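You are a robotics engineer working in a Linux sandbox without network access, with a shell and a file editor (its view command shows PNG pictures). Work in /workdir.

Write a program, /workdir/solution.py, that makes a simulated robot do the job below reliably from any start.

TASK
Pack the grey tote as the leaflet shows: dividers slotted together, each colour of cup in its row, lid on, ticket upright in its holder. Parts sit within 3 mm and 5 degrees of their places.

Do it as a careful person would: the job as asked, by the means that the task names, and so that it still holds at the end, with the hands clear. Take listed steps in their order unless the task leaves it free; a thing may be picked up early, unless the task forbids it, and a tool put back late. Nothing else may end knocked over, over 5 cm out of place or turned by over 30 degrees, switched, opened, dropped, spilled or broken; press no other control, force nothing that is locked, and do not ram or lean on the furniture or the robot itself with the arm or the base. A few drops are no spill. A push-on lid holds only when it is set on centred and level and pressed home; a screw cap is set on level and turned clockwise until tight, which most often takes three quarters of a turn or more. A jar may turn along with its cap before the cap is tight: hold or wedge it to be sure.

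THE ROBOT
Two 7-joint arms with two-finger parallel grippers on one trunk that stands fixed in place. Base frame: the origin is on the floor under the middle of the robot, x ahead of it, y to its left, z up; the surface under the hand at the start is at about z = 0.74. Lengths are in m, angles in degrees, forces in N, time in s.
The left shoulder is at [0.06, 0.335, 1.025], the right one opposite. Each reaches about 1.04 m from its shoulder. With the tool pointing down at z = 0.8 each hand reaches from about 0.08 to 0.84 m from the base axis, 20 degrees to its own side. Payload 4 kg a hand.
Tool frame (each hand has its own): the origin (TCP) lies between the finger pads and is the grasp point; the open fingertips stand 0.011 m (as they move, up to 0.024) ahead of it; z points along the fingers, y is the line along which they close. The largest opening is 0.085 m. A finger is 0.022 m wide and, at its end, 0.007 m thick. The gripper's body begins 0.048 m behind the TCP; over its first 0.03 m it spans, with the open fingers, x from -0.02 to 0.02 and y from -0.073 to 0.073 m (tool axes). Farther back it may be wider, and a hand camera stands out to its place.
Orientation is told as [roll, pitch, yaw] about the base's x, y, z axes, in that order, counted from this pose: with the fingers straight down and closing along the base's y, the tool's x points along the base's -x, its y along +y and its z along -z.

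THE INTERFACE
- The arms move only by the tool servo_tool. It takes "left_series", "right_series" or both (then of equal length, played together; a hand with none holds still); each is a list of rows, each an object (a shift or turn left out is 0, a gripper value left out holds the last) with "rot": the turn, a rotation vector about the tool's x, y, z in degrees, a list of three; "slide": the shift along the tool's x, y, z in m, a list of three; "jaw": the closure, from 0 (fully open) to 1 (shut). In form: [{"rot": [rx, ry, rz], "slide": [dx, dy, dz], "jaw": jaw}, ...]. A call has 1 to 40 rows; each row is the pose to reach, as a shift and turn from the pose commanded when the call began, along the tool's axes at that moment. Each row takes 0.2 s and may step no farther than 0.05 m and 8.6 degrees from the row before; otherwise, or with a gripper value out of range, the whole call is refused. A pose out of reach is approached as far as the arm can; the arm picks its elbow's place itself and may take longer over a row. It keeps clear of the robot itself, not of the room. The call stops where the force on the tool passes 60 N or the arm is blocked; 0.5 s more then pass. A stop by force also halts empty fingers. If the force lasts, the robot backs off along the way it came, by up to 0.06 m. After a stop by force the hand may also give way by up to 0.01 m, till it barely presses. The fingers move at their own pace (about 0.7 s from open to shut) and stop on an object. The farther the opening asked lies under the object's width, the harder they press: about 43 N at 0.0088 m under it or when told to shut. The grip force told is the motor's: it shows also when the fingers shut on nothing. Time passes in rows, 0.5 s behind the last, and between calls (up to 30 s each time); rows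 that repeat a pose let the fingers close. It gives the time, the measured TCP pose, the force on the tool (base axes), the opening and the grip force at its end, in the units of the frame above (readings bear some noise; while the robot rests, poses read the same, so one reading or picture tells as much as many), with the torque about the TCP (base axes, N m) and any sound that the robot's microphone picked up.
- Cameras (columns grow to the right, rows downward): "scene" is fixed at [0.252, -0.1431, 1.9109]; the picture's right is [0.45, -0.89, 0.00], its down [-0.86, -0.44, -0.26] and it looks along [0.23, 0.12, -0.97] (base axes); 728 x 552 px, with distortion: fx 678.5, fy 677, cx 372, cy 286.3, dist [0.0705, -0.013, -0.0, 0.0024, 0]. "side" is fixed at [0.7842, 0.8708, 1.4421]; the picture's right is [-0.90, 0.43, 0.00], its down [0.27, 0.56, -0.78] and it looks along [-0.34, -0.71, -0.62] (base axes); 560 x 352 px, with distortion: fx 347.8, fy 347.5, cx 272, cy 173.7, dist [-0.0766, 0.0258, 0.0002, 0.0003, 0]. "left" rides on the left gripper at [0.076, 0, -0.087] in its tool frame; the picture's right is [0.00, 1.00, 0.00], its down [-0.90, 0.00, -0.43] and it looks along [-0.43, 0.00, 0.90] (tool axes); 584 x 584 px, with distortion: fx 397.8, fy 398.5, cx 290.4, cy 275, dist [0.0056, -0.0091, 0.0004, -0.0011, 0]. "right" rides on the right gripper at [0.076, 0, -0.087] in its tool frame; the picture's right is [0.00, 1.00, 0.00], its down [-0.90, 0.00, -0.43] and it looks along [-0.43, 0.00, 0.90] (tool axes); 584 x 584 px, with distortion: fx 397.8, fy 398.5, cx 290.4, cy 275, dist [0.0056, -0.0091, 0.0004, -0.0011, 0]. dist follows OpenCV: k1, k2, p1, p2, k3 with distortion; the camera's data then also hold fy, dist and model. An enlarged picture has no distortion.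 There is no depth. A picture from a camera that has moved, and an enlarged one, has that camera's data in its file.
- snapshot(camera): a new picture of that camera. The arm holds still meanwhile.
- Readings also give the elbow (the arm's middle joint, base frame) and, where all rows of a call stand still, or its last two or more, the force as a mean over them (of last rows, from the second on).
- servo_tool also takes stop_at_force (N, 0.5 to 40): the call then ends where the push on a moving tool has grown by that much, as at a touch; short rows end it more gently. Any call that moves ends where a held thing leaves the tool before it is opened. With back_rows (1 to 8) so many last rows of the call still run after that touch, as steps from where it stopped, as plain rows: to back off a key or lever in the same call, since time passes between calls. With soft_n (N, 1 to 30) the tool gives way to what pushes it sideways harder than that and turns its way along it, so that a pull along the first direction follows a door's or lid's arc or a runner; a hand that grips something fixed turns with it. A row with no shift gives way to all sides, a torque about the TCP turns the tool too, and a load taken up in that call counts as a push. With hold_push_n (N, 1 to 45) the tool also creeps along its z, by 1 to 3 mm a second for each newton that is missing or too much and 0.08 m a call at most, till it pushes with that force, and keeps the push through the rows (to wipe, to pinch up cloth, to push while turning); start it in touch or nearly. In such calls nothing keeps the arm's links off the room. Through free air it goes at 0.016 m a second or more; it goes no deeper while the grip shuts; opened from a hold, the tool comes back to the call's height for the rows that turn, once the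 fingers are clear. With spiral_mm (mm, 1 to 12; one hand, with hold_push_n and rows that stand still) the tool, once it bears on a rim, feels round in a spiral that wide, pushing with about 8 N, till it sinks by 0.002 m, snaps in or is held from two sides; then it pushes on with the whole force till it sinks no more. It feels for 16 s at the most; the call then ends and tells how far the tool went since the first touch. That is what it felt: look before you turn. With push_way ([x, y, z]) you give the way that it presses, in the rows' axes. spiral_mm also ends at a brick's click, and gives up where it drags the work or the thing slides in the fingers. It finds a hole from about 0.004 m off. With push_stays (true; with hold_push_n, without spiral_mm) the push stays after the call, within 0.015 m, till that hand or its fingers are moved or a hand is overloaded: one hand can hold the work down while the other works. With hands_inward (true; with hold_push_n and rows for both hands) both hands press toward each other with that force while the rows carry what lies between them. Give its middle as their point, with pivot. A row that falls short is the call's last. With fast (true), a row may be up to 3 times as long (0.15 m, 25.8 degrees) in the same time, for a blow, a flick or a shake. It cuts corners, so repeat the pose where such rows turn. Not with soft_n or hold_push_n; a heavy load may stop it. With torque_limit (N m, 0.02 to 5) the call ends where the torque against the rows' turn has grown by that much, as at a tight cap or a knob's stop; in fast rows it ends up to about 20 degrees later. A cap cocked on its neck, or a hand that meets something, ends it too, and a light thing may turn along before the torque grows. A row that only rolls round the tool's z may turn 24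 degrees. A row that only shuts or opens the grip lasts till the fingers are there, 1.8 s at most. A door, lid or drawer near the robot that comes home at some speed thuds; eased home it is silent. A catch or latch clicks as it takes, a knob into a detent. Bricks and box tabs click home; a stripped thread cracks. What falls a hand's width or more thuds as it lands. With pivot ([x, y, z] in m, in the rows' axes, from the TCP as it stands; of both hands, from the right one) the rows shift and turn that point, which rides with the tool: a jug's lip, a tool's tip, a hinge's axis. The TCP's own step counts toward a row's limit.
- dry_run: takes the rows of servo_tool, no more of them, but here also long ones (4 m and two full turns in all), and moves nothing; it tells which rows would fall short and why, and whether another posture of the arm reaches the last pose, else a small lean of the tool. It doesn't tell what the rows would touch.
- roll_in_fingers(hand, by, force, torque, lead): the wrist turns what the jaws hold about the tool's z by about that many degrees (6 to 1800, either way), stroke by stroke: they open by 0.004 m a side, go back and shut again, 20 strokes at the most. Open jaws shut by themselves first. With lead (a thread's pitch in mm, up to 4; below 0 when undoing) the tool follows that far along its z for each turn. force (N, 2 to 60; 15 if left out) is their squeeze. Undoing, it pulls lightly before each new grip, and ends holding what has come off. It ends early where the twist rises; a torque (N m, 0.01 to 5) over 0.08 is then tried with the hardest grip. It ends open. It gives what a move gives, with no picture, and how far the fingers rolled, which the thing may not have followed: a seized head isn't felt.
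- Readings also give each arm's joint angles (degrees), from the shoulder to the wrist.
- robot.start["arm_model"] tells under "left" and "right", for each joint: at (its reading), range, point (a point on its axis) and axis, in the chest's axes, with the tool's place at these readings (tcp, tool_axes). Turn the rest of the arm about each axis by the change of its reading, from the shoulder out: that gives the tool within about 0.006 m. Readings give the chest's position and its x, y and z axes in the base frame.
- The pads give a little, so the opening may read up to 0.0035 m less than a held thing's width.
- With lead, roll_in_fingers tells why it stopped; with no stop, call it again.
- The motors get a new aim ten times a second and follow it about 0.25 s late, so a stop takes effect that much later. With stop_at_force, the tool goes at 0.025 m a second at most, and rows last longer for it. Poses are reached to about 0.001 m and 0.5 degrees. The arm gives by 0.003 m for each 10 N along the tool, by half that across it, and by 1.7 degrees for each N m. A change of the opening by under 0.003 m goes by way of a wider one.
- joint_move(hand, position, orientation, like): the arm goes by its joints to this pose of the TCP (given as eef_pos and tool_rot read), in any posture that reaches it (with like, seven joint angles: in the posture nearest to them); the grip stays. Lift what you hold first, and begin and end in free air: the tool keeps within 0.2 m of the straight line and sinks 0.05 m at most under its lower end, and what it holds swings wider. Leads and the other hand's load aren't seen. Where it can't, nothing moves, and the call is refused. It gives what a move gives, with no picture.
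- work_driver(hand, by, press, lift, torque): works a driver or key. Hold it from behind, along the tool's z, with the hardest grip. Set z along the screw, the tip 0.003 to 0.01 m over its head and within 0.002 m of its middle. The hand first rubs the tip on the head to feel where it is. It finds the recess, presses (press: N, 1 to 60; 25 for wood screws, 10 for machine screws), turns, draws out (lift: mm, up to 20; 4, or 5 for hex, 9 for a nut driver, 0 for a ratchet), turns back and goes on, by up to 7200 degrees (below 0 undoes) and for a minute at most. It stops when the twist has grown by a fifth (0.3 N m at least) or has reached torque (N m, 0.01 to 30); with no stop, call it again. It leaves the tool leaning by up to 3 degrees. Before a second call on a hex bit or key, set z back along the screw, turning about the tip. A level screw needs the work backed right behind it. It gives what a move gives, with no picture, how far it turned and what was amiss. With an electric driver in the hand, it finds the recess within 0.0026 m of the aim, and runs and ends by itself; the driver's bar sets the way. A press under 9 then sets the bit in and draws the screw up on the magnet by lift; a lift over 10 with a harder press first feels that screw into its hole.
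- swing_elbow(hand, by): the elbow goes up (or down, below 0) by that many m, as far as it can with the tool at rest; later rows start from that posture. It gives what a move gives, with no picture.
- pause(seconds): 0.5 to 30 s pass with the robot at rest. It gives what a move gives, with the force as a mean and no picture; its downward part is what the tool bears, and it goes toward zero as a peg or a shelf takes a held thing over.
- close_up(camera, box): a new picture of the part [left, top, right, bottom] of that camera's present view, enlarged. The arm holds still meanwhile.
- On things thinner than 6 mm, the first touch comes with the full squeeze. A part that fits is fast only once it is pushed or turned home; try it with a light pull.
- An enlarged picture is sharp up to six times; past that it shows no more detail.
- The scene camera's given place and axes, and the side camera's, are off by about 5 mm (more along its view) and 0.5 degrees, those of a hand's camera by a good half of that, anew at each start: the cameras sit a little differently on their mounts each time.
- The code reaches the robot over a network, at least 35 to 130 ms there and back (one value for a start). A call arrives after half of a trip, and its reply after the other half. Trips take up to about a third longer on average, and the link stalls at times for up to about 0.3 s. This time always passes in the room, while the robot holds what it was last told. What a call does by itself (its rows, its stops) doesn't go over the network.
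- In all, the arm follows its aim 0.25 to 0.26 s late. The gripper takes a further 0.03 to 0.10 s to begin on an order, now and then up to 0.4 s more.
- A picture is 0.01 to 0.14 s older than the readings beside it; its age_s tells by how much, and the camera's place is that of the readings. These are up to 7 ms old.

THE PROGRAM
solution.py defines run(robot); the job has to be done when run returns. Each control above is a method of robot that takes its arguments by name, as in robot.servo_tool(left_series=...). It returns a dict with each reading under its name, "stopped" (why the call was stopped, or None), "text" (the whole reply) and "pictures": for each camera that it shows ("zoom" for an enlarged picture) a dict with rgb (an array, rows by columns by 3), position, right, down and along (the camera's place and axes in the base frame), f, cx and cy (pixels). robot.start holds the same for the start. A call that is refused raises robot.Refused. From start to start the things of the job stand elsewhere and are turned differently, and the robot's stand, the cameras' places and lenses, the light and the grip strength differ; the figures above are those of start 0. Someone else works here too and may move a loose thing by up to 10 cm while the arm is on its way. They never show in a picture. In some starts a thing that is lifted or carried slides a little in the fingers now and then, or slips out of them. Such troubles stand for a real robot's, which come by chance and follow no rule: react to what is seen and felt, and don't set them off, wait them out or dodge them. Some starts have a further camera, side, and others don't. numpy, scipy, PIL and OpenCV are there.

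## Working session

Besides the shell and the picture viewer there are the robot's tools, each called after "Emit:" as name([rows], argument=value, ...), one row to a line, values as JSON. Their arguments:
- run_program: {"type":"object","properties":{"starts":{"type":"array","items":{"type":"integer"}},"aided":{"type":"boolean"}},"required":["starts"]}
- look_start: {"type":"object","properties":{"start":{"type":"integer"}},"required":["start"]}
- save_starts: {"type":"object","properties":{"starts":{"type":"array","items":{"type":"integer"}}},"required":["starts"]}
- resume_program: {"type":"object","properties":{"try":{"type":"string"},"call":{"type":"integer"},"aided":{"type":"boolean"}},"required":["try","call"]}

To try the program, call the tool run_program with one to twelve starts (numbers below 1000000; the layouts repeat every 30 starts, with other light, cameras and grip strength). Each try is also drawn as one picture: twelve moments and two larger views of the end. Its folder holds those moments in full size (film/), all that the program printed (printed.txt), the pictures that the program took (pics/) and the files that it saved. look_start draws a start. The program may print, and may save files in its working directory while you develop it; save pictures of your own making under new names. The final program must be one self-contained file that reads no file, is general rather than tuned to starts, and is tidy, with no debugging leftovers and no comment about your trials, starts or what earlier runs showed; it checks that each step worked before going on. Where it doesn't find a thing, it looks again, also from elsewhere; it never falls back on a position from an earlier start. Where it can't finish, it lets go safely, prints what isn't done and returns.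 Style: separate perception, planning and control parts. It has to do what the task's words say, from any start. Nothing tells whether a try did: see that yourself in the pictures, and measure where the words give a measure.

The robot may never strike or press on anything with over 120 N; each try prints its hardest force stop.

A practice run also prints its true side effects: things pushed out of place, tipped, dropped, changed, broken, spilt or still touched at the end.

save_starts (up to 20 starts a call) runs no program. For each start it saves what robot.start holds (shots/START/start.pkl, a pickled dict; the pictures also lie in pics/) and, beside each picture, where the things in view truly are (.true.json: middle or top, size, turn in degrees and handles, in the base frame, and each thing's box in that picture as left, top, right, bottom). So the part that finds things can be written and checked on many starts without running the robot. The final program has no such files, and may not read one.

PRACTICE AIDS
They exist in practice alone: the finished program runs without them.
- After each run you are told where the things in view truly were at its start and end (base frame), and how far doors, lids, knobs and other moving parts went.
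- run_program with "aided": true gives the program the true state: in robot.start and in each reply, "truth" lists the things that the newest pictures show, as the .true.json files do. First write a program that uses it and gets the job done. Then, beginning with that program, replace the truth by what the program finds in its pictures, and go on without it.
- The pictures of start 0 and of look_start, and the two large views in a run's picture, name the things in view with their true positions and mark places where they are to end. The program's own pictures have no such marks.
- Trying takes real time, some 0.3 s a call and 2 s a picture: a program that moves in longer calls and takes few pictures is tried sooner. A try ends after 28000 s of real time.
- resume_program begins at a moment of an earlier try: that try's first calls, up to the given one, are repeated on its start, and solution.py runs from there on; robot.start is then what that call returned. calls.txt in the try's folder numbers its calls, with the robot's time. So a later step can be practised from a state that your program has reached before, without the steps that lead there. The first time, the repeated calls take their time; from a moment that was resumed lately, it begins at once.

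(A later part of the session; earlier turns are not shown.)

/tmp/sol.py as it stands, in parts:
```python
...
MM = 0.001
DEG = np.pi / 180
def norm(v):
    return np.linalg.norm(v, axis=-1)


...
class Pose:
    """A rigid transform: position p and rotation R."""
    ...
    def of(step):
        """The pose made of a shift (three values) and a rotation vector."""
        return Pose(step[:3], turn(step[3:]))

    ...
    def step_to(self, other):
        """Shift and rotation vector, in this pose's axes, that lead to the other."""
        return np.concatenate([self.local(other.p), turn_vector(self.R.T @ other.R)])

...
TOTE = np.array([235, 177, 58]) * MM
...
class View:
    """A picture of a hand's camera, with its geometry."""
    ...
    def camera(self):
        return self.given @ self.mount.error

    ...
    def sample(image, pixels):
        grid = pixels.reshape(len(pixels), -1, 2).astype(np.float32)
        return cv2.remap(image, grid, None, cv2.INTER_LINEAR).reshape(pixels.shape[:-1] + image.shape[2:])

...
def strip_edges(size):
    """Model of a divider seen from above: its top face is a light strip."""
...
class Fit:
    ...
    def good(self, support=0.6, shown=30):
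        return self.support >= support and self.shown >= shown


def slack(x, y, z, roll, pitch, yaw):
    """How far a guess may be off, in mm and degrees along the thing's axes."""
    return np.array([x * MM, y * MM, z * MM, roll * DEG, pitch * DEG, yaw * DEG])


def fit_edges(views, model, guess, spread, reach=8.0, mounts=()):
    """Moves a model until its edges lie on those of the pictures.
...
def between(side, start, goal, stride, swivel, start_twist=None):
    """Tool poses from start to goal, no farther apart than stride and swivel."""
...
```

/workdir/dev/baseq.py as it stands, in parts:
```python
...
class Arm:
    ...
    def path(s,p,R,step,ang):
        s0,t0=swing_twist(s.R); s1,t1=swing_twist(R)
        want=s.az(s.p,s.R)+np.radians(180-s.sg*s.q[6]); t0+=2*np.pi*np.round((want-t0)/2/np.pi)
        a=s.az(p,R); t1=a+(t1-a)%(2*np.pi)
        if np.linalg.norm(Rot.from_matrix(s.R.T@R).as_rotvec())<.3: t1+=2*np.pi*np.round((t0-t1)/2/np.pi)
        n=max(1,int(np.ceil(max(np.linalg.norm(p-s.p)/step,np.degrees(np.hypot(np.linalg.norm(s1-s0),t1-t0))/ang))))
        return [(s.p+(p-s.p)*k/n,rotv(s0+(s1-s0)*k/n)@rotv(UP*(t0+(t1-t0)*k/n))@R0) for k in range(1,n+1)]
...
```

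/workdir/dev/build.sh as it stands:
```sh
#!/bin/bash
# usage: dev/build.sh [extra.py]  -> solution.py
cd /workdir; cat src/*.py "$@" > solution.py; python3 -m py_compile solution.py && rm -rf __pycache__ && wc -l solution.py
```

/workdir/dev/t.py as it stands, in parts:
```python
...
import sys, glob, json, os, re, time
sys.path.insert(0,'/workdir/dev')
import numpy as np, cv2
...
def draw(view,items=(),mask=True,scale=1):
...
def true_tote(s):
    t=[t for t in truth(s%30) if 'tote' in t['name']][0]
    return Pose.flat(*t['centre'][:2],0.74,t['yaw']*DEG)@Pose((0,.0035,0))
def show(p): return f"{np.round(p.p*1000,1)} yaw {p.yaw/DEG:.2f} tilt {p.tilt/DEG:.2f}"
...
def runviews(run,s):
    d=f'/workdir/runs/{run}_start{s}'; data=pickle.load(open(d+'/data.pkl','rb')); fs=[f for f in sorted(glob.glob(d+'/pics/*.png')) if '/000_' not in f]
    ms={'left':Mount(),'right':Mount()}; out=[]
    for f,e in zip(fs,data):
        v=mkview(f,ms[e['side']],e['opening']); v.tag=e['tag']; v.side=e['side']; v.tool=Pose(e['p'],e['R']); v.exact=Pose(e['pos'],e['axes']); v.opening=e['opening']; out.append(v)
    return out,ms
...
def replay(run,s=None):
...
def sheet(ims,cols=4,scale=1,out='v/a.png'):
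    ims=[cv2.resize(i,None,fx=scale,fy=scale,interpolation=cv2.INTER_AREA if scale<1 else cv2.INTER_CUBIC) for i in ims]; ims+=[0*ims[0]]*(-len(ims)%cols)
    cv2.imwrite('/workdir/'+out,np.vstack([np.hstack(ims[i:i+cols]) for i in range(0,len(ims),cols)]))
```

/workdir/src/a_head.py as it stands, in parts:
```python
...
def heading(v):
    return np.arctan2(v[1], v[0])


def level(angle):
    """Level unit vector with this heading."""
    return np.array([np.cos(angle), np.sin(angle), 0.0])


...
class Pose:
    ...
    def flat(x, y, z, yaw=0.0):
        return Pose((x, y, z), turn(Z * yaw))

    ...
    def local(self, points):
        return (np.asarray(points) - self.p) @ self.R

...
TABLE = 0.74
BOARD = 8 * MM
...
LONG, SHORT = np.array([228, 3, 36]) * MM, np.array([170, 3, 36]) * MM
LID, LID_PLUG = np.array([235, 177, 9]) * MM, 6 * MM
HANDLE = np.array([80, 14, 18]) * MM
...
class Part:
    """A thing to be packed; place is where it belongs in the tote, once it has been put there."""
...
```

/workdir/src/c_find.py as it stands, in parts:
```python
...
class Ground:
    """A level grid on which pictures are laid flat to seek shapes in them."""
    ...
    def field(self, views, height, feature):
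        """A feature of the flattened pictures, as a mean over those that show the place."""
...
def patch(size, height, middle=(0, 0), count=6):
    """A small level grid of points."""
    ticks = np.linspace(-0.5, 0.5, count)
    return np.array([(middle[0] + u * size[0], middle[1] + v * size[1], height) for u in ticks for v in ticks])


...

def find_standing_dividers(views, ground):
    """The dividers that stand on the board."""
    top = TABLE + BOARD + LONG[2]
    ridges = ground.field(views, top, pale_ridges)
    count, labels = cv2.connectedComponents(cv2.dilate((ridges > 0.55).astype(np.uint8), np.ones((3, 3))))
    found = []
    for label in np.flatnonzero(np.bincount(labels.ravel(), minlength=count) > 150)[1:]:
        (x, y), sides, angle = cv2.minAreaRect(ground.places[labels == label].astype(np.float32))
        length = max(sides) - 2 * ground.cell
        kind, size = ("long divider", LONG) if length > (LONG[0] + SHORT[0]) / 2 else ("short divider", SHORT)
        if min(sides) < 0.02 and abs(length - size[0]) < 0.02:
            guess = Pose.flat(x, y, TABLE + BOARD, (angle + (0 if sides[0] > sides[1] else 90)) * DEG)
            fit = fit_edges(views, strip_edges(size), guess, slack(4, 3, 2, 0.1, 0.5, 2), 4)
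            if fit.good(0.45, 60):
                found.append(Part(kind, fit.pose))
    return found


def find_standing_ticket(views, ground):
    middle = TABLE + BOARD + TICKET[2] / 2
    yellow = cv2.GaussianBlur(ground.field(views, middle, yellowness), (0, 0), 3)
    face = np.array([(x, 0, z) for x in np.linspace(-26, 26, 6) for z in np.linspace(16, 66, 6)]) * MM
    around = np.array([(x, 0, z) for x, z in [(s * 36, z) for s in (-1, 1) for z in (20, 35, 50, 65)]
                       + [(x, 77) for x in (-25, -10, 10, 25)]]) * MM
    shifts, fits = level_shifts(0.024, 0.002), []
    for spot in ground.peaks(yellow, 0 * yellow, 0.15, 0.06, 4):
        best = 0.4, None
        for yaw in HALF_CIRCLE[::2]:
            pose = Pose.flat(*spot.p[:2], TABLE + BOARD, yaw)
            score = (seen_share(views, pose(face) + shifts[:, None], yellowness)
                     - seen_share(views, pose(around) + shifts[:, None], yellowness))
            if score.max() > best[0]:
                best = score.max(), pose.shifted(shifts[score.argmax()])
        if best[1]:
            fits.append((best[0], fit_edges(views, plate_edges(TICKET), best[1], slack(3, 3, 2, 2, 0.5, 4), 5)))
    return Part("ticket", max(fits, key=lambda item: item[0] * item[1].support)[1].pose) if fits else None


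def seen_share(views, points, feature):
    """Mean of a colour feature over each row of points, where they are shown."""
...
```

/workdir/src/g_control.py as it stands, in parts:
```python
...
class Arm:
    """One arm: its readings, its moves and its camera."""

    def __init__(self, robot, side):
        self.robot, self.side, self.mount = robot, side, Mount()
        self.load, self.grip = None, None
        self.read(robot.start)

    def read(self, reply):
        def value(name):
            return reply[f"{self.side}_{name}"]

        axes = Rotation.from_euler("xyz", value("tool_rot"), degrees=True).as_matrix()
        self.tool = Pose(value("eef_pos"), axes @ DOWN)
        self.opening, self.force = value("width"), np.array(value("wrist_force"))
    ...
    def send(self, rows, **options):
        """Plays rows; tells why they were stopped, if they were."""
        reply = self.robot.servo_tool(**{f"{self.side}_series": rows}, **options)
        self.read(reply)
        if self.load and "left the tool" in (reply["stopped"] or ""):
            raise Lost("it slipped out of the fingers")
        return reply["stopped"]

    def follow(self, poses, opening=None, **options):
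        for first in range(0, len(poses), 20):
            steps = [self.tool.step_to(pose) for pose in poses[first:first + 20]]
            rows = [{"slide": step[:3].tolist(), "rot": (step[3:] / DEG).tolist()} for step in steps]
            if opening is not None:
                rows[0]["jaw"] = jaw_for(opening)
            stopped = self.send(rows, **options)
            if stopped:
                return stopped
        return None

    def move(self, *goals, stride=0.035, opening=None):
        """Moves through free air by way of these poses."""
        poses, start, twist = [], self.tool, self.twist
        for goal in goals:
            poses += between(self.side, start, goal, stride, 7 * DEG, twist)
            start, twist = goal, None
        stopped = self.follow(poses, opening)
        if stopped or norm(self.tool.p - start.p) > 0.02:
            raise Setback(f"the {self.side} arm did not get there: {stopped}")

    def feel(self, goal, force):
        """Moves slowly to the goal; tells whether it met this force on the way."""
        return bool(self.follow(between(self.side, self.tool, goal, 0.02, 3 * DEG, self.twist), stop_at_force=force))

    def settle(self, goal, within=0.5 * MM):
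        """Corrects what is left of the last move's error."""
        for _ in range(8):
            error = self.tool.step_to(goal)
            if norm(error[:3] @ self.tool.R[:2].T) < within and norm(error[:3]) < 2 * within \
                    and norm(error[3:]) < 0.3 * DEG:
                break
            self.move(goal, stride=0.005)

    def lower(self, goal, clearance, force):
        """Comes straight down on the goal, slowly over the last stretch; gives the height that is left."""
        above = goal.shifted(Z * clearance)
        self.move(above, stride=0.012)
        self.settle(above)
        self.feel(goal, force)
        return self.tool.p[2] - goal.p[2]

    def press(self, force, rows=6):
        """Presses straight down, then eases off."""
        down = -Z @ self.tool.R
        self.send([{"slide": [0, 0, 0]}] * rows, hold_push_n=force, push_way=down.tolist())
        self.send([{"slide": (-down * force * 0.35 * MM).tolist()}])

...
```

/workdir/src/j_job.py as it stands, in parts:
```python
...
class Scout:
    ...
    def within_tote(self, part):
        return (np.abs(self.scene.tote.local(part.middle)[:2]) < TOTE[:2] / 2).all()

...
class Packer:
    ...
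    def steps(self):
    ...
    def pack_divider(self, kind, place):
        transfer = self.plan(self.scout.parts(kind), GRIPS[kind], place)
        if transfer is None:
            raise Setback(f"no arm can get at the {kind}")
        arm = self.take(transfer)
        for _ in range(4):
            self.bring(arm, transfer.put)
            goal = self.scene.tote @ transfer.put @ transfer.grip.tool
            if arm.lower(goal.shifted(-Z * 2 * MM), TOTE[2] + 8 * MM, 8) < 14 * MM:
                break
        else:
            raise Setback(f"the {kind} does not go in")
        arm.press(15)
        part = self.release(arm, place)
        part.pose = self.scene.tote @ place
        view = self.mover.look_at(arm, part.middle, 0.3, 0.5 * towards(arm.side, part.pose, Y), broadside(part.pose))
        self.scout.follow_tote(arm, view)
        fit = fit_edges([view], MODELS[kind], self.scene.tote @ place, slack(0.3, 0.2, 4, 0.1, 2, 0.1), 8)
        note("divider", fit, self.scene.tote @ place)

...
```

```bash
cd /workdir && grep -A52 -m1 TAKE runs/014_start1/log.txt | tail -n 24 | cut -c1-130; cat > /tmp/t5.py <<'E'
import sys; sys.path.insert(0,'/workdir/dev')
from t import *
V=replay('014',1)
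sheet([draw(V[i],mask=False) for i in (0,1,2,33,34,35,36,37)],4,.8)
E
python3 /tmp/t5.py
```

```text
[102]    look 36 l _run_module_as_main/_run_code/pack_divider/bring
[102] TOTE [585.3 -17.5 740. ] yaw 24.8 tilt 0.0
[103]    servo l 2  [573.9   8.8 845.1] w2.7 el22 F [-0.2 -0.4 -1. ]  
[104]    servo l 1  [572.6   8.7 844.3] w2.7 el22 F [-1.2 -0.1  0.5]  
[105]    servo l 1  [573.9   9.4 844.7] w2.7 el22 F [-0.1 -0.5  0.3]  
[106]    servo l 1  [573.1   8.6 844.5] w2.7 el22 F [-1.3  0.8 -0.4]  
[107]    servo l 1  [572.2   7.9 845.4] w2.7 el20 F [ 0.   0.4 -0.2]  
[108]    servo l 1  [573.8   9.9 844.1] w2.7 el20 F [-0.7 -0.7  0.3]  
[109]    servo l 1  [572.4   9.1 844.9] w2.7 el20 F [ 0.3  0.  -0.5]  
[110]    servo l 1  [573.8   8.8 843.9] w2.7 el20 F [-0.3  0.4  0.1]  
[111]    servo l 1  [573.    9.4 845. ] w2.7 el20 F [-0.3  0.3  0.4]  
[112]    servo l 4 {'stop_at_force': 8} [573.2   8.1 781.1] w2.7 el21 F [ 2.2 -0.6  3.6]  
[112] LOWER left 2.6
[113]    servo l 6 {'hold_push_n': 15} [573.5   7.7 781. ] w3.3 el21 F [-3.4  3.1 14.4]  
[114]    servo l 1  [573.5   7.7 781. ] w3.3 el21 F [-0.4  0.4  8. ]  
[115]    servo l 1  [573.1   7.8 780.9] w12.3 el20 F [-0.4 -0.2  0.2]  
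[116]    servo l 7  [573.4   8.3 851.4] w12.3 el20 F [-0.7 -0.3 -0.7]  
[117]    servo l 14  [545.1  40.7 963.7] w12.3 el6 F [-0.2 -0.2 -0.4]  
[118]    look 37 l _run_module_as_main/_run_code/pack_divider/look_at
[118] TOTE [585.2 -19.  740. ] yaw 24.7 tilt 0.0
[118] NOTE divider [ 0.   0.   0.2 -0.   0.2  0. ] 0.83 120.0
[118] STEP pack_divider long divider t=378 cpu=70
[119]    servo l 11  [ 704.7  340.5 1110. ] w84.7 el11 F [ 0.6 -0.9 -0.1]  
[120]    look 38 l parts/look_again/sweep/look_at
```

View /workdir/v/a.png

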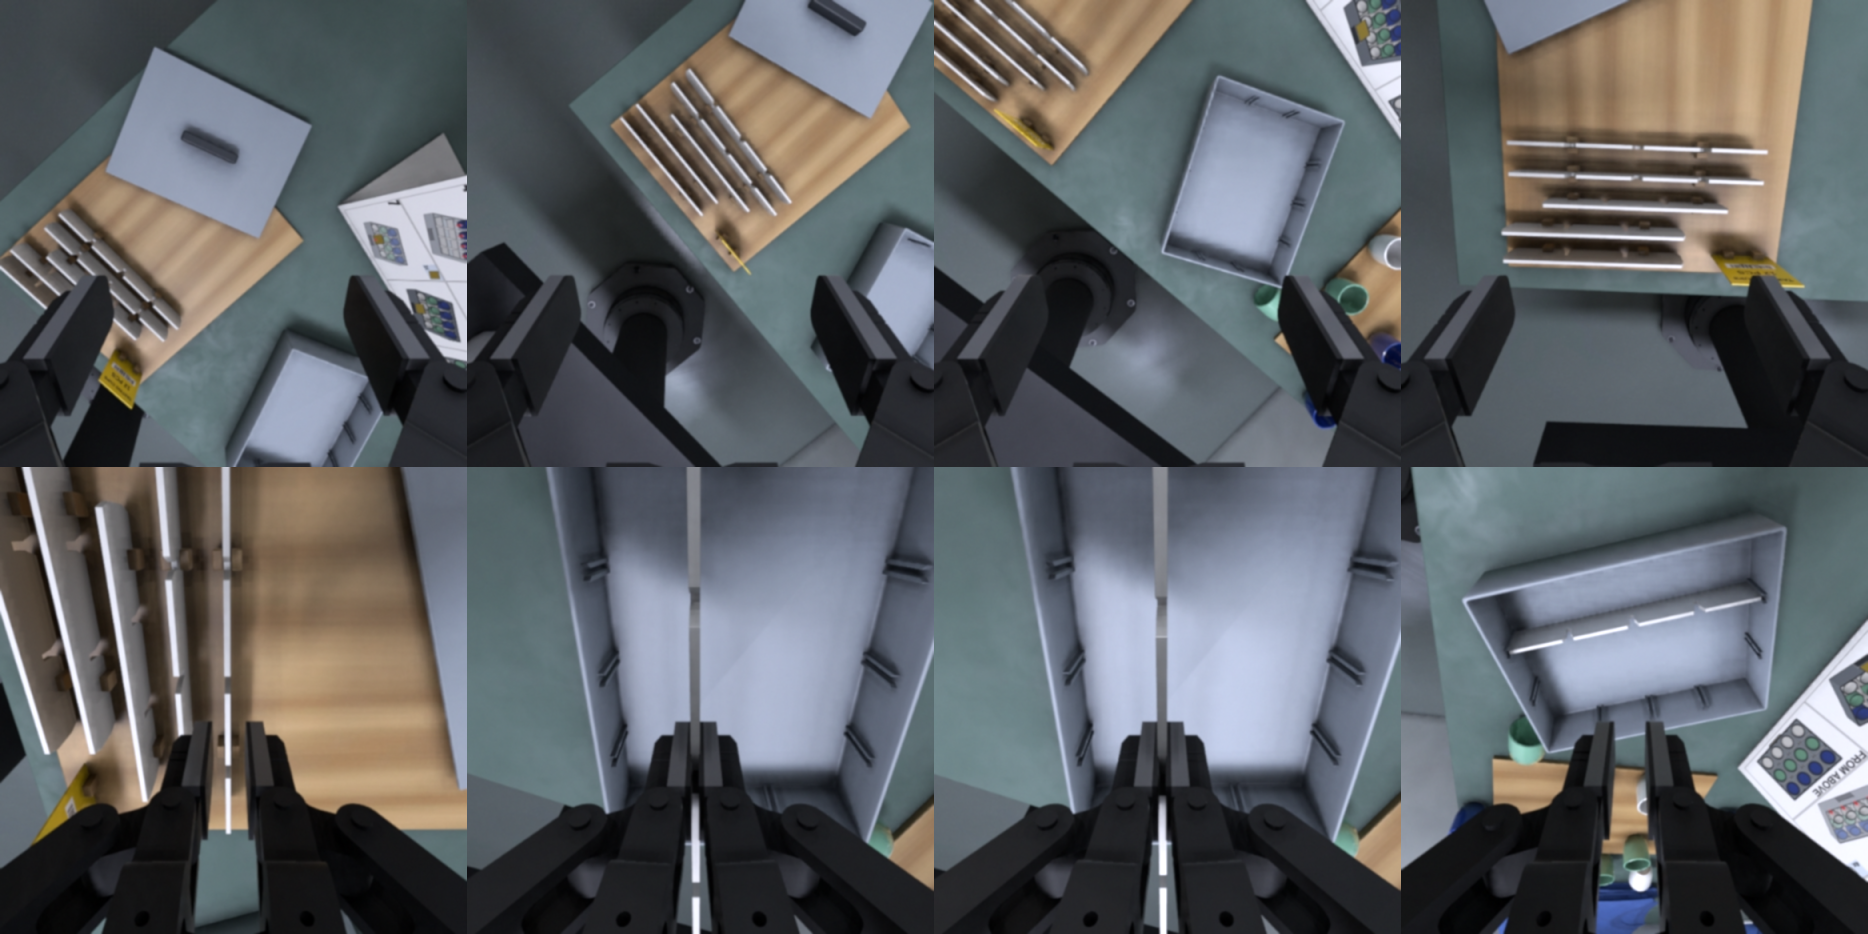

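```bash
cd /workdir && python3 - <<'E'
p='src/g_control.py'; s=open(p).read()
s=s.replace('''    """One arm: its readings, its moves and its camera."""
''','''    """One arm: its readings, its moves and its camera.

    Rows count from the commanded pose, which is not told; aim estimates it. Each
    move ends with an error of its own, so aim takes over only a share of that.
    """
''')
s=s.replace('''        self.read(robot.start)

''','''        self.read(robot.start)
        self.aim = self.tool

''')
s=s.replace('''        self.read(reply)
        if self.load and''','''        self.read(reply)
        if reply["stopped"] or "hold_push_n" in options:
            self.aim = self.tool
        if self.load and''')
s=s.replace('''            steps = [self.tool.step_to(pose) for pose in poses[first:first + 20]]
''','''            steps = [self.aim.step_to(pose) for pose in poses[first:first + 20]]
''')
s=s.replace('''            if stopped:
                return stopped
        return None
''','''            if stopped:
                return stopped
            self.aim = self.aim @ Pose.of(steps[-1])
        error = self.aim.step_to(self.tool)
        self.aim = self.aim @ Pose.of(error * (1 if norm(error[:3]) > 0.012 else 0.4 if len(poses) == 1 else 0.15))
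        return None
''')
s=s.replace("poses, start, twist = [], self.tool, self.twist","poses, start, twist = [], self.aim, self.twist")
s=s.replace("between(self.side, self.tool, goal, 0.02, 3 * DEG, self.twist)","between(self.side, self.aim, goal, 0.02, 3 * DEG, self.twist)")
s=s.replace("within=0.5 * MM","within=0.6 * MM").replace("        for _ in range(8):\n            error = self.tool.step_to(goal)","        for _ in range(6):\n            error = self.tool.step_to(goal)")
s=s.replace("-down * force * 0.35 * MM","-down * force * 0.5 * MM")
s=s.replace('''        self.move(above, stride=0.012)
        self.settle(above)
''','''        self.move(above, stride=0.012)
        self.settle(above, MM)
''')
open(p,'w').write(s)
p='src/c_find.py'; s=open(p).read()
s=s.replace("np.ones((3, 3))))\n    found = []\n    for label in np.flatnonzero(np.bincount(labels.ravel(), minlength=count) > 150)[1:]:","np.ones((7, 7))))\n    found = []\n    for label in np.flatnonzero(np.bincount(labels.ravel(), minlength=count) > 400)[1:]:")
s=s.replace("length = max(sides) - 2 * ground.cell","length = max(sides) - 6 * ground.cell").replace("if min(sides) < 0.02 and","if min(sides) < 0.026 and")
open(p,'w').write(s)
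p='src/j_job.py'; s=open(p).read()
s=s.replace("< TOTE[:2] / 2).all()","< TOTE[:2] / 2 + 0.01).all()").replace("TOTE[2] + 8 * MM, 8) <","TOTE[2] + 8 * MM, 15) <")
open(p,'w').write(s)
E
cat > /tmp/t5.py <<'E'
import sys; sys.path.insert(0,'/workdir/dev')
from t import *
sets=[replay('014',1)[:7],replay('014',0)[:7],replay('014',1)[19:26],replay('014',1)[26:33]]
for s in (1,4,6,11,15,19):
    vs,ms=runviews('013',s); sv=[v for v in vs if v.tag=='survey']; cal=[v for v in vs if v.tag=='cal']
    fit_edges(cal+sv,tote_edges,true_tote(s),slack(6,6,0.3,.05,.05,2),12,list(ms.values())); sets.append(sv)
g=Ground(); ims=[]
for sv in sets:
    print([(p.kind[0],*np.round(p.pose.p[:2]*1000).astype(int).tolist()) for p in find_standing_dividers(sv,g)])
    t=find_standing_ticket(sv,g); print('   ',t and show(t.pose))
    y=g.field(sv,.783,yellowness); r=g.field(sv,.784,pale_ridges); print('    ',cv2.GaussianBlur(y,(0,0),3).max())
    ims.append((np.dstack([r,y,y])[80:240,450:680]*255).astype(np.uint8))
sheet(ims,5,1.6)
E
python3 /tmp/t5.py
```

```text
[('s', 443, 387), ('s', 470, 387), ('s', 497, 350), ('l', 523, 355), ('l', 549, 356)]
    None
     0.3637694
[('s', 384, 404), ('s', 410, 405), ('s', 436, 364), ('l', 462, 363), ('l', 489, 367)]
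    [381.2 257.1 747.3] yaw 89.34 tilt 1.01
     0.4241101
[('s', 497, 354), ('l', 523, 350), ('l', 549, 350)]
    None
     0.119380854
[('s', 496, 354), ('l', 523, 355), ('l', 550, 355)]
    [445.  241.8 750.8] yaw 90.85 tilt 0.65
     0.68765163
[('s', 443, 387), ('s', 470, 387), ('s', 496, 350), ('l', 523, 350), ('l', 549, 355)]
    None
     0.31630027
[('s', 503, 364), ('s', 529, 359), ('s', 553, 314)]
    None
     0.22536509
[('s', 490, 307), ('s', 517, 306), ('l', 595, 264)]
    [487.6 159.1 748.7] yaw 91.63 tilt 0.18
     0.3725693
[('s', 501, 365), ('s', 527, 363), ('s', 551, 324), ('l', 578, 322), ('l', 604, 320)]
    None
     0.18484107
[('s', 449, 320), ('l', 477, 319), ('l', 502, 319)]
    [396.2 211.8 750.1] yaw 90.07 tilt 0.55
     0.6692991
[('s', 546, 453), ('l', 571, 97), ('s', 572, 459), ('s', 601, 424), ('l', 628, 426), ('l', 654, 428)]
    [556.3 308.5 751.6] yaw 93.83 tilt 0.43
     0.412644
```

View /workdir/v/a.png

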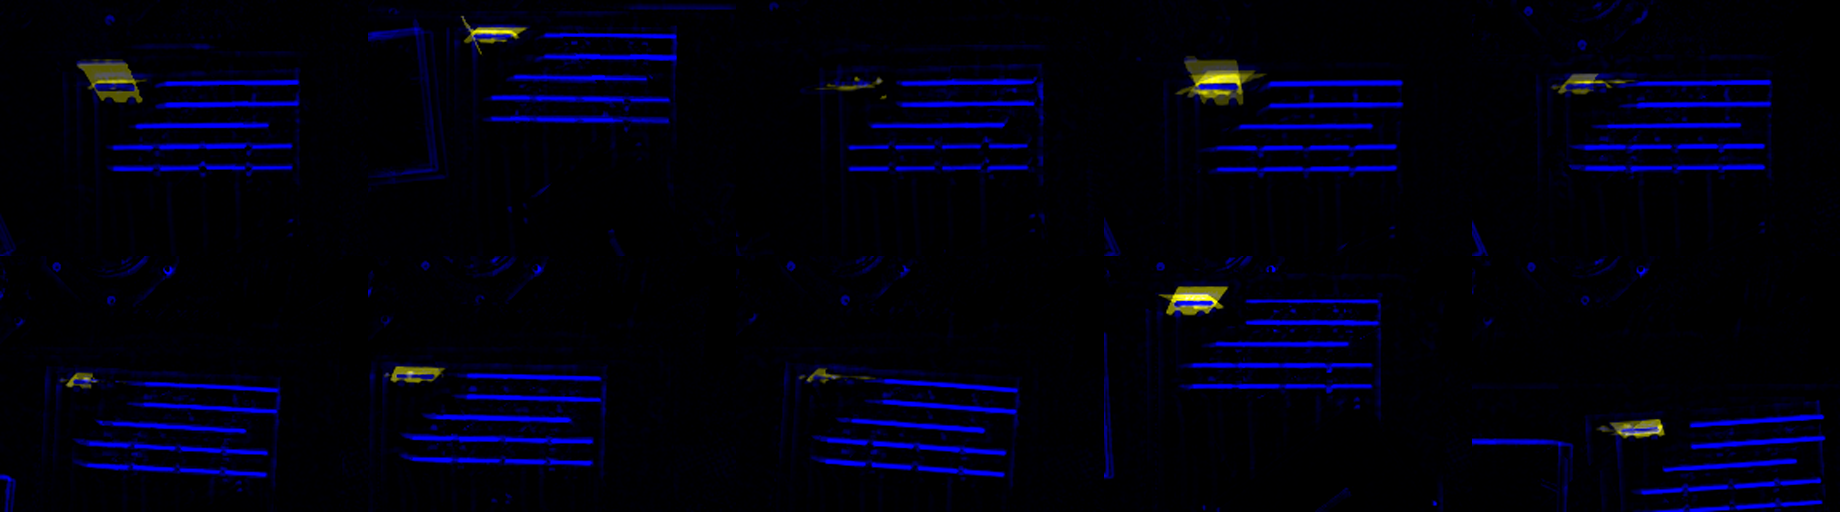

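```bash
cd /workdir && python3 - <<'E'
p='src/c_find.py'; s=open(p).read()
i=s.index('def find_standing_dividers'); j=s.index('def find_standing_ticket')
s=s[:i]+'''def find_standing_dividers(views, ground):
    """The dividers that stand on the board: light lines of the right length at their height."""
    ridges = ground.field(views, TABLE + BOARD + LONG[2], pale_ridges).astype(np.float32)
    count, labels = cv2.connectedComponents((ridges > 0.55).astype(np.uint8))
    along, tries = np.arange(-0.24, 0.24, MM), []
    for label in np.flatnonzero(np.bincount(labels.ravel(), minlength=count) > 20)[1:]:
        way, middle = cv2.fitLine(ground.places[labels == label], cv2.DIST_HUBER, 0, MM, 0.001).reshape(2, 2)
        for yaw in heading(way) + np.arange(-2, 2.1, 0.5) * DEG:
            places = middle + along[:, None] * level(yaw)[:2]
            profile = View.sample(ridges, ((places - ground.origin) / ground.cell)[:, ::-1]) - 0.4
            for kind, size in DIVIDERS.items():
                sums = np.convolve(profile, np.ones(round(size[0] / MM)), "same")
                tries.append((sums.max(), kind, Pose.flat(*places[sums.argmax()], TABLE + BOARD, yaw)))
    tried, found = [], []
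    for score, kind, guess in sorted(tries, key=lambda item: -item[0]):
        if score > 35 and all((np.abs(other.local(guess.p))[:2] > (0.2, 0.015)).any() for other in tried):
            tried.append(guess)
            fit = fit_edges(views, strip_edges(DIVIDERS[kind]), guess, slack(4, 3, 1, 0.1, 0.3, 2), 4)
            if fit.good(0.45, 60):
                found.append(Part(kind, fit.pose))
    return found


'''+s[j:]
s=s.replace("best = 0.4, None\n        for yaw in HALF","best = 0.15, None\n        for yaw in HALF").replace("0 * yellow, 0.15, 0.06, 4)","0 * yellow, 0.08, 0.06, 3)")
open(p,'w').write(s)
p='src/a_head.py'; s=open(p).read()
s=s.replace("LID, LID_PLUG =",'''DIVIDERS = {"long divider": LONG, "short divider": SHORT}\nLID, LID_PLUG =''')
open(p,'w').write(s)
E
sed -i 's/^    y=g.field.*$//; s/^    ims.append.*$//; s/^sheet.*//' /tmp/t5.py; time python3 /tmp/t5.py
```

```text
[('l', 523, 349), ('l', 549, 350), ('s', 443, 387), ('s', 497, 350), ('s', 470, 387), ('s', 703, -614)]
    [444.2 242.1 749.9] yaw 90.29 tilt 0.54
[('l', 462, 363), ('s', 410, 399), ('l', 489, 362), ('s', 384, 403), ('s', 436, 364)]
    [381.2 257.1 747.3] yaw 89.34 tilt 1.01
[('s', 469, 387), ('s', 443, 386), ('s', 497, 349), ('l', 523, 350), ('l', 550, 350)]
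    [444.8 240.8 750.3] yaw 90.52 tilt 0.04
[('l', 550, 350), ('l', 523, 350), ('s', 444, 387), ('s', 470, 387), ('s', 496, 350), ('s', 800, -106), ('s', 688, -615)]
    [445.  241.8 750.8] yaw 90.85 tilt 0.65
[('l', 522, 350), ('l', 549, 350), ('s', 443, 387), ('s', 496, 350), ('s', 469, 387), ('s', 688, -612)]
    [444.1 242.4 749.2] yaw 90.88 tilt 0.60
[('l', 580, 319), ('l', 606, 317), ('s', 529, 359), ('s', 553, 320), ('s', 503, 364), ('s', 689, -130)]
    [495.1 215.9 748.7] yaw 87.44 tilt 0.60
[('l', 569, 264), ('l', 595, 268), ('s', 542, 268), ('s', 517, 303), ('s', 490, 307), ('s', 666, -160)]
    [487.6 159.1 748.7] yaw 91.63 tilt 0.18
[('l', 578, 322), ('l', 604, 320), ('s', 527, 363), ('s', 501, 365), ('s', 551, 329), ('l', 708, -141)]
    [490.  222.5 749.1] yaw 84.59 tilt 0.26
[('l', 475, 320), ('l', 502, 319), ('s', 423, 362), ('s', 449, 319), ('s', 396, 361), ('s', 532, -134)]
    [396.2 211.8 750.1] yaw 90.07 tilt 0.55
[('l', 654, 422), ('l', 628, 421), ('s', 572, 455), ('s', 546, 453), ('s', 601, 419), ('l', 570, 97)]
    [556.3 308.5 751.6] yaw 93.83 tilt 0.43
real	1m13.215s
user	1m11.455s
sys	0m2.215s
```

```bash
cd /workdir && python3 - <<'E'
p='src/c_find.py'; s=open(p).read()
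s=s.replace('''            if fit.good(0.45, 60):
                found.append(Part(kind, fit.pose))''','''            if fit.good(0.45, 60) and seen_share(views, fit.pose(patch((0.15, 0.04), 0))[None], woodiness)[0] > 0.3:
                found.append(Part(kind, fit.pose))''')
open(p,'w').write(s)
E
dev/build.sh dev/x_debug.py
```

```text
1800 solution.py
```

Emit:
run_program(starts=[0,1,4,6])

```text
start 0: the program ran to its end; ended at 891 s after 532 calls; force stops 0; side effects: none; picture: runs/015_start0/film.png
truly, at the start (base frame, m): grey tote middle [0.485, 0.059, 0.769], turned 96.0 degrees; long divider middle [0.467, 0.365, 0.766], turned -90.0 degrees; long divider middle [0.493, 0.365, 0.766], turned -90.0 degrees; short divider middle [0.388, 0.403, 0.766], turned -90.0 degrees; short divider middle [0.414, 0.403, 0.766], turned -90.0 degrees; short divider middle [0.44, 0.365, 0.766], turned -90.0 degrees; white tasting cup middle [0.552, -0.121, 0.763], turned -129.0 degrees; white tasting cup middle [0.507, -0.217, 0.771], turned 5.0 degrees; white tasting cup middle [0.575, -0.385, 0.771], turned 126.0 degrees; white tasting cup middle [0.856, -0.349, 0.763], turned 29.0 degrees; green tasting cup middle [0.369, -0.372, 0.763], turned -11.0 degrees; green tasting cup middle [0.404, -0.179, 0.771], turned -128.0 degrees; green tasting cup middle [0.697, -0.125, 0.763], turned -164.0 degrees; green tasting cup middle [0.499, -0.386, 0.771], turned 173.0 degrees; blue tasting cup middle [0.577, -0.218, 0.771], turned 44.0 degrees; blue tasting cup middle [0.66, -0.495, 0.763], turned -99.0 degrees
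truly, at the end (base frame, m): grey tote middle [0.485, 0.061, 0.769], turned 96.0 degrees; long divider middle [0.452, 0.058, 0.762], turned 96.0 degrees; long divider middle [0.51, 0.064, 0.762], turned 96.0 degrees; short divider middle [0.475, 0.119, 0.762], turned -173.0 degrees; short divider middle [0.488, 0.003, 0.762], turned -174.0 degrees; short divider middle [0.481, 0.061, 0.762], turned -173.0 degrees; white tasting cup middle [0.536, 0.095, 0.767], turned -100.0 degrees; white tasting cup middle [0.548, -0.017, 0.767], turned 35.0 degrees; white tasting cup middle [0.541, 0.039, 0.767], turned 177.0 degrees; white tasting cup middle [0.529, 0.154, 0.767], turned 36.0 degrees; green tasting cup middle [0.472, 0.147, 0.767], turned -47.0 degrees; green tasting cup middle [0.491, -0.025, 0.767], turned -77.0 degrees; green tasting cup middle [0.478, 0.089, 0.767], turned -135.0 degrees; green tasting cup middle [0.485, 0.031, 0.767], turned -136.0 degrees; blue tasting cup middle [0.427, 0.025, 0.767], turned 73.0 degrees; blue tasting cup middle [0.434, -0.031, 0.767], turned -48.0 degrees
a long divider: it slipped out of the fingers

start 1: the program ran to its end; ended at 410 s after 249 calls; force stops 0; side effects: none; picture: runs/015_start1/film.png
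truly, at the start (base frame, m): grey tote middle [0.587, -0.019, 0.769], turned 25.0 degrees; long divider middle [0.523, 0.353, 0.766], turned -89.0 degrees; long divider middle [0.549, 0.353, 0.766], turned -89.0 degrees; short divider middle [0.443, 0.389, 0.766], turned -89.0 degrees; short divider middle [0.469, 0.39, 0.766], turned -89.0 degrees; short divider middle [0.496, 0.352, 0.766], turned -89.0 degrees; white tasting cup middle [0.52, -0.528, 0.761], turned 15.0 degrees; white tasting cup middle [0.443, -0.539, 0.763], turned -74.0 degrees; white tasting cup middle [0.663, -0.24, 0.771], turned -73.0 degrees; white tasting cup middle [0.727, -0.528, 0.761], turned 12.0 degrees; green tasting cup middle [0.572, -0.238, 0.771], turned -16.0 degrees; green tasting cup middle [0.685, -0.416, 0.771], turned -32.0 degrees; green tasting cup middle [0.641, -0.497, 0.763], turned 144.0 degrees; green tasting cup middle [0.492, -0.176, 0.761], turned 1.0 degrees; blue tasting cup middle [0.556, -0.356, 0.771], turned -14.0 degrees; blue tasting cup middle [0.824, -0.336, 0.761], turned 104.0 degrees
truly, at the end (base frame, m): grey tote middle [0.591, -0.024, 0.769], turned 25.0 degrees; long divider middle [0.602, -0.047, 0.762], turned -155.0 degrees; long divider middle [0.577, 0.005, 0.762], turned -155.0 degrees; short divider middle [0.61, -0.011, 0.782], turned 119.0 degrees; short divider middle [0.571, -0.029, 0.782], turned 120.0 degrees; short divider middle [0.589, -0.021, 0.762], turned 115.0 degrees; white tasting cup middle [0.52, -0.528, 0.761], turned 15.0 degrees; white tasting cup middle [0.443, -0.539, 0.763], turned -74.0 degrees; white tasting cup middle [0.663, -0.24, 0.771], turned -73.0 degrees; white tasting cup middle [0.727, -0.528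, 0.761], turned 12.0 degrees; green tasting cup middle [0.572, -0.238, 0.771], turned -16.0 degrees; green tasting cup middle [0.685, -0.416, 0.771], turned -32.0 degrees; green tasting cup middle [0.641, -0.497, 0.763], turned 144.0 degrees; green tasting cup middle [0.492, -0.176, 0.761], turned 1.0 degrees; blue tasting cup middle [0.556, -0.356, 0.771], turned -14.0 degrees; blue tasting cup middle [0.824, -0.336, 0.761], turned 104.0 degrees
a short divider: the short divider does not go in
a short divider: the short divider does not go in
a short divider: the short divider does not go in
a short divider: no short divider is in sight
Not done: a short divider, a short divider, a short divider, a blue cup, a blue cup, a blue cup, a blue cup, a green cup, a green cup, a green cup, a green cup, a white cup, a white cup, a white cup, a white cup, the lid, the ticket

start 4: the program crashed; ended at 836 s after 507 calls; force stops 0; side effects: none; picture: runs/015_start4/film.png
truly, at the start (base frame, m): grey tote middle [0.689, -0.012, 0.769], turned -95.0 degrees; long divider middle [0.58, 0.321, 0.766], turned -93.0 degrees; long divider middle [0.606, 0.32, 0.766], turned -93.0 degrees; short divider middle [0.503, 0.363, 0.766], turned -93.0 degrees; short divider middle [0.529, 0.361, 0.766], turned -93.0 degrees; short divider middle [0.554, 0.323, 0.766], turned -93.0 degrees; white tasting cup middle [0.454, -0.368, 0.761], turned -93.0 degrees; white tasting cup middle [0.929, -0.3, 0.763], turned -69.0 degrees; white tasting cup middle [0.615, -0.244, 0.771], turned 57.0 degrees; white tasting cup middle [0.907, -0.52, 0.763], turned -120.0 degrees; green tasting cup middle [0.51, -0.019, 0.763], turned 91.0 degrees; green tasting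 cup middle [0.669, -0.347, 0.771], turned 149.0 degrees; green tasting cup middle [0.756, -0.436, 0.771], turned -19.0 degrees; green tasting cup middle [0.771, -0.195, 0.763], turned -35.0 degrees; blue tasting cup middle [0.474, -0.463, 0.763], turned 50.0 degrees; blue tasting cup middle [0.529, -0.152, 0.763], turned -95.0 degrees
truly, at the end (base frame, m): grey tote middle [0.692, -0.01, 0.769], turned -96.0 degrees; long divider middle [0.667, -0.007, 0.762], turned 84.0 degrees; long divider middle [0.724, -0.013, 0.762], turned 84.0 degrees; short divider middle [0.689, -0.068, 0.762], turned 174.0 degrees; short divider middle [0.702, 0.048, 0.762], turned 174.0 degrees; short divider middle [0.695, -0.01, 0.762], turned 174.0 degrees; white tasting cup middle [0.454, -0.368, 0.761], turned -93.0 degrees; white tasting cup middle [0.634, -0.032, 0.767], turned -8.0 degrees; white tasting cup middle [0.647, 0.082, 0.767], turned -153.0 degrees; white tasting cup middle [0.641, 0.025, 0.767], turned -14.0 degrees; green tasting cup middle [0.705, 0.077, 0.767], turned 107.0 degrees; green tasting cup middle [0.692, -0.04, 0.767], turned -59.0 degrees; green tasting cup middle [0.698, 0.019, 0.767], turned 90.0 degrees; green tasting cup middle [0.687, -0.096, 0.767], turned 49.0 degrees; blue tasting cup middle [0.743, -0.102, 0.767], turned 135.0 degrees; blue tasting cup middle [0.761, 0.07, 0.767], turned 17.0 degrees
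a short divider: it slipped out of the fingers
a white cup: the left arm did not get there: None
a white cup: the left arm did not get there: None
a white cup: the left arm did not get there: None
a white cup: the left arm did not get there: None
Not done: a white cup, the lid, the ticket
Traceback (most recent call last):
  File "solution.py", line 1798, in run
    try: _run(_Robot(robot))
         ~~~~^^^^^^^^^^^^^^^
  File "solution.py", line 1742, in run
    packer.mover.park(arm)
    ~~~~~~~~~~~~~~~~~^^^^^
  File "solution.py", line 1378, in park
    self.travel(arm, [PARKS[arm.side]])
    ~~~~~~~~~~~^^^^^^^^^^^^^^^^^^^^^^^^
  File "solution.py", line 1395, in travel
    return arm.move(*way, opening=opening)
           ~~~~~~~~^^^^^^^^^^^^^^^^^^^^^^^
  File "solution.py", line 1319, in move
    raise Setback(f"the {self.side} arm did not get there: {stopped}")
<run_path>.Setback: the left arm did not get there: None

start 6: the program ran to its end; ended at 437 s after 251 calls; force stops 0; side effects: none; picture: runs/015_start6/film.png
truly, at the start (base frame, m): grey tote middle [0.687, -0.044, 0.769], turned 79.0 degrees; long divider middle [0.568, 0.267, 0.766], turned -91.0 degrees; long divider middle [0.595, 0.266, 0.766], turned -91.0 degrees; short divider middle [0.489, 0.306, 0.766], turned -91.0 degrees; short divider middle [0.516, 0.305, 0.766], turned -91.0 degrees; short divider middle [0.542, 0.267, 0.766], turned -91.0 degrees; white tasting cup middle [0.688, -0.294, 0.771], turned 31.0 degrees; white tasting cup middle [0.847, -0.589, 0.763], turned 78.0 degrees; white tasting cup middle [0.946, -0.404, 0.763], turned 86.0 degrees; white tasting cup middle [0.554, -0.39, 0.771], turned 160.0 degrees; green tasting cup middle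 [0.523, -0.113, 0.763], turned -54.0 degrees; green tasting cup middle [0.698, -0.589, 0.763], turned -62.0 degrees; green tasting cup middle [0.566, -0.475, 0.771], turned -142.0 degrees; green tasting cup middle [0.87, -0.44, 0.763], turned -99.0 degrees; blue tasting cup middle [0.507, -0.221, 0.763], turned 65.0 degrees; blue tasting cup middle [0.47, -0.494, 0.763], turned -85.0 degrees
truly, at the end (base frame, m): grey tote middle [0.698, -0.054, 0.769], turned 79.0 degrees; long divider middle [0.724, -0.059, 0.762], turned -101.0 degrees; long divider middle [0.667, -0.048, 0.762], turned -101.0 degrees; short divider middle [0.704, 0.006, 0.787], turned -9.0 degrees; short divider middle [0.699, -0.035, 0.783], turned -12.0 degrees; short divider middle [0.695, -0.053, 0.762], turned -11.0 degrees; white tasting cup middle [0.688, -0.294, 0.771], turned 31.0 degrees; white tasting cup middle [0.847, -0.589, 0.763], turned 78.0 degrees; white tasting cup middle [0.946, -0.404, 0.763], turned 86.0 degrees; white tasting cup middle [0.554, -0.39, 0.771], turned 160.0 degrees; green tasting cup middle [0.523, -0.113, 0.763], turned -54.0 degrees; green tasting cup middle [0.698, -0.589, 0.763], turned -62.0 degrees; green tasting cup middle [0.566, -0.475, 0.771], turned -142.0 degrees; green tasting cup middle [0.87, -0.44, 0.763], turned -99.0 degrees; blue tasting cup middle [0.507, -0.221, 0.763], turned 65.0 degrees; blue tasting cup middle [0.47, -0.494, 0.763], turned -85.0 degrees
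a short divider: the short divider does not go in
a short divider: the short divider does not go in
a short divider: the short divider does not go in
a short divider: no short divider is in sight
Not done: a short divider, a short divider, a short divider, a blue cup, a blue cup, a blue cup, a blue cup, a green cup, a green cup, a green cup, a green cup, a white cup, a white cup, a white cup, a white cup, the lid, the ticket
```

```bash
cd /workdir; for s in 0 1 4 6; do echo == $s; grep -e NOTE -e SETBACK -e END -e Error runs/015_start$s/log.txt | cut -c1-110 | head -40; done
```

```text
== 0
[56] SETBACK take it slipped out of the fingers
[78] NOTE divider [-0.   0.  -1.8 -0.   0.2  0. ] 0.81 120.0
[115] NOTE divider [ 0.   0.  -0.5 -0.  -0.2 -0. ] 0.82 120.0
[135] NOTE divider [-0.  -0.  -0.1  0.  -0.4  0. ] 0.89 90.0
[164] NOTE divider [-0.  -0.   0.6  0.  -0.1  0. ] 0.89 90.0
[184] NOTE divider [-0.  -0.  -0.6  0.  -0.4  0. ] 0.89 90.0
[193] NOTE held [ 0.2  0.1  0.5  0.4 -0.1  0. ]
[206] NOTE cup [-0.7 -1.4  4.1 -0.  -0.   0. ] 0.61
[214] NOTE held [ 0.1  0.3  0.2 -0.5 -0.  -0. ]
[219] NOTE cup [-1.4 -0.8  3.2 -0.   0.  -0. ] 0.66
[231] NOTE held [-0.5  0.1  0.6 -0.   0.1  0. ]
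[238] NOTE cup [-0.8 -1.5  1.3  0.  -0.  -0. ] 0.68
[288] NOTE held [-0.7  0.3  0.5  0.1  1.  -0. ]
[295] NOTE cup [-0.6 -1.3  2.1  0.   0.   0. ] 0.58
[307] NOTE held [ 0.4  0.1 -0.4 -0.3  1.1 -0. ]
[319] NOTE cup [ 0.2  0.6 -0.8  0.  -0.  -0. ] 0.95
[330] NOTE held [-0.2  0.5 -0.1 -0.   0.7 -0. ]
[344] NOTE cup [-1.6 -0.6  0.7 -0.   0.  -0. ] 0.71
[354] NOTE held [ 0.6  0.2 -1.1  0.   0.5 -0. ]
[360] NOTE cup [-1.6 -1.4  3.4 -0.   0.  -0. ] 0.71
[375] NOTE held [-1.4 -0.5  0.1 -0.2  0.6 -0. ]
[386] NOTE cup [-0.2 -0.1 -0.2 -0.   0.1 -0. ] 0.82
[398] NOTE held [-1.   0.3  0.  -0.4  0.3 -0. ]
[405] NOTE cup [ 1.4  0.4 -0.8  0.  -0.   0. ] 0.8
[417] NOTE held [-0.2  0.1 -0.5 -0.3  0.2  0. ]
[428] NOTE cup [ 0.8  0.9 -0.7  0.  -0.   0. ] 0.81
[444] NOTE held [ 0.6  0.5 -0.9  0.5 -0.2 -0. ]
[449] NOTE cup [-0.3 -0.  -0.4  0.  -0.  -0. ] 1.0
[463] NOTE held [ 0.9  0.4  0.  -0.1 -0.6  0. ]
[472] NOTE cup [ 0.5  0.5 -1.1  0.   0.  -0. ] 0.88
[503] NOTE lid [-1.1  0.6 -0.5  0.2  0.1  0. ] 0.89 455.0
[531] NOTE ticket [ 0.8 -0.1  0.1  0.8  0.1  0.1] 0.87 104.0
[532] END t=1461 cpu=84
== 1
[76] NOTE divider [ 0.   0.  -0.3 -0.   0.   0. ] 0.83 120.0
[104] NOTE divider [ 0.   0.   0.5 -0.   0.   0. ] 0.82 120.0
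[140] SETBACK pack_divider the short divider does not go in
[187] SETBACK pack_divider the short divider does not go in
[231] SETBACK pack_divider the short divider does not go in
[248] SETBACK pack_divider no short divider is in sight
[249] END t=730 cpu=67
== 4
[69] NOTE divider [ 0.   0.   1.1  0.   0.1 -0. ] 0.82 120.0
[92] NOTE divider [-0.  -0.   0.6  0.  -0.2  0. ] 0.82 120.0
[116] NOTE divider [-0.  -0.   0.6 -0.   0.1  0. ] 0.89 90.0
[142] NOTE divider [ 0.   0.  -0.5 -0.   0.3  0. ] 0.89 90.0
[154] SETBACK take it slipped out of the fingers
[195] NOTE divider [-0.  -0.   0.7 -0.   0.3  0. ] 0.89 90.0
[208] NOTE held [ 0.1  0.2  0.4 -0.6  0.3 -0. ]
[217] NOTE cup [ 0.3 -1.2 -1.  -0.  -0.  -0. ] 0.79
[238] NOTE held [ 1.1 -0.1 -0.8  0.3 -1.   0. ]
[245] NOTE cup [ 0.2 -1.6 -1.  -0.  -0.  -0. ] 0.72
[259] NOTE held [ 0.1  0.1  0.4  0.7  0.2 -0. ]
[268] NOTE cup [ 0.6 -0.7 -0.8  0.   0.  -0. ] 0.71
[278] NOTE held [ 0.2  0.2  0.4 -0.3 -0.2  0. ]
[285] NOTE cup [-0.6 -0.7 -0.9 -0.   0.   0. ] 0.69
[297] NOTE held [-0.   0.6 -0.9  0.3 -0.5  0. ]
[314] NOTE cup [-1.3  0.7 -0.1  0.   0.  -0. ] 0.98
[328] NOTE held [ 0.3  0.  -1.3 -0.   1.  -0. ]
[337] NOTE cup [-0.2 -0.8 -0.2 -0.  -0.  -0. ] 0.76
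[351] NOTE held [-0.  -0.7 -0.7 -0.2  0.   0. ]
[362] NOTE cup [ 0.4 -0.3  0.  -0.   0.   0. ] 0.94
[370] NOTE held [ 0.8  0.3 -2.8  0.6  0.8 -0. ]
[381] NOTE cup [ 0.2  0.9 -0.5 -0.  -0.  -0. ] 0.94
[399] NOTE held [ 0.2 -0.7 -0.6 -0.1 -0.7 -0. ]
[406] NOTE cup [ 0.8  0.1 -0.9 -0.  -0.  -0. ] 0.93
[448] NOTE held [-0.7 -0.4  0.2 -0.3 -0.5 -0. ]
[459] NOTE cup [-0.3  0.4 -0.4 -0.  -0.  -0. ] 0.96
[486] NOTE held [-0.8  0.1 -1.5  0.3  0.8  0. ]
[491] NOTE cup [ 0.  -0.4 -0.3 -0.  -0.   0. ] 0.96
[496] SETBACK take the left arm did not get there: None
[499] SETBACK take the left arm did not get there: None
[502] SETBACK take the left arm did not get there: None
[505] SETBACK take the left arm did not get there: None
== 6
[77] NOTE divider [-0.  -0.   0.9 -0.  -0.2 -0. ] 0.8 120.0
[100] NOTE divider [-0.   0.   1.4 -0.  -0.  -0. ] 0.8 120.0
[141] SETBACK pack_divider the short divider does not go in
[178] SETBACK pack_divider the short divider does not go in
[233] SETBACK pack_divider the short divider does not go in
[250] SETBACK pack_divider no short divider is in sight
[251] END t=763 cpu=66
```

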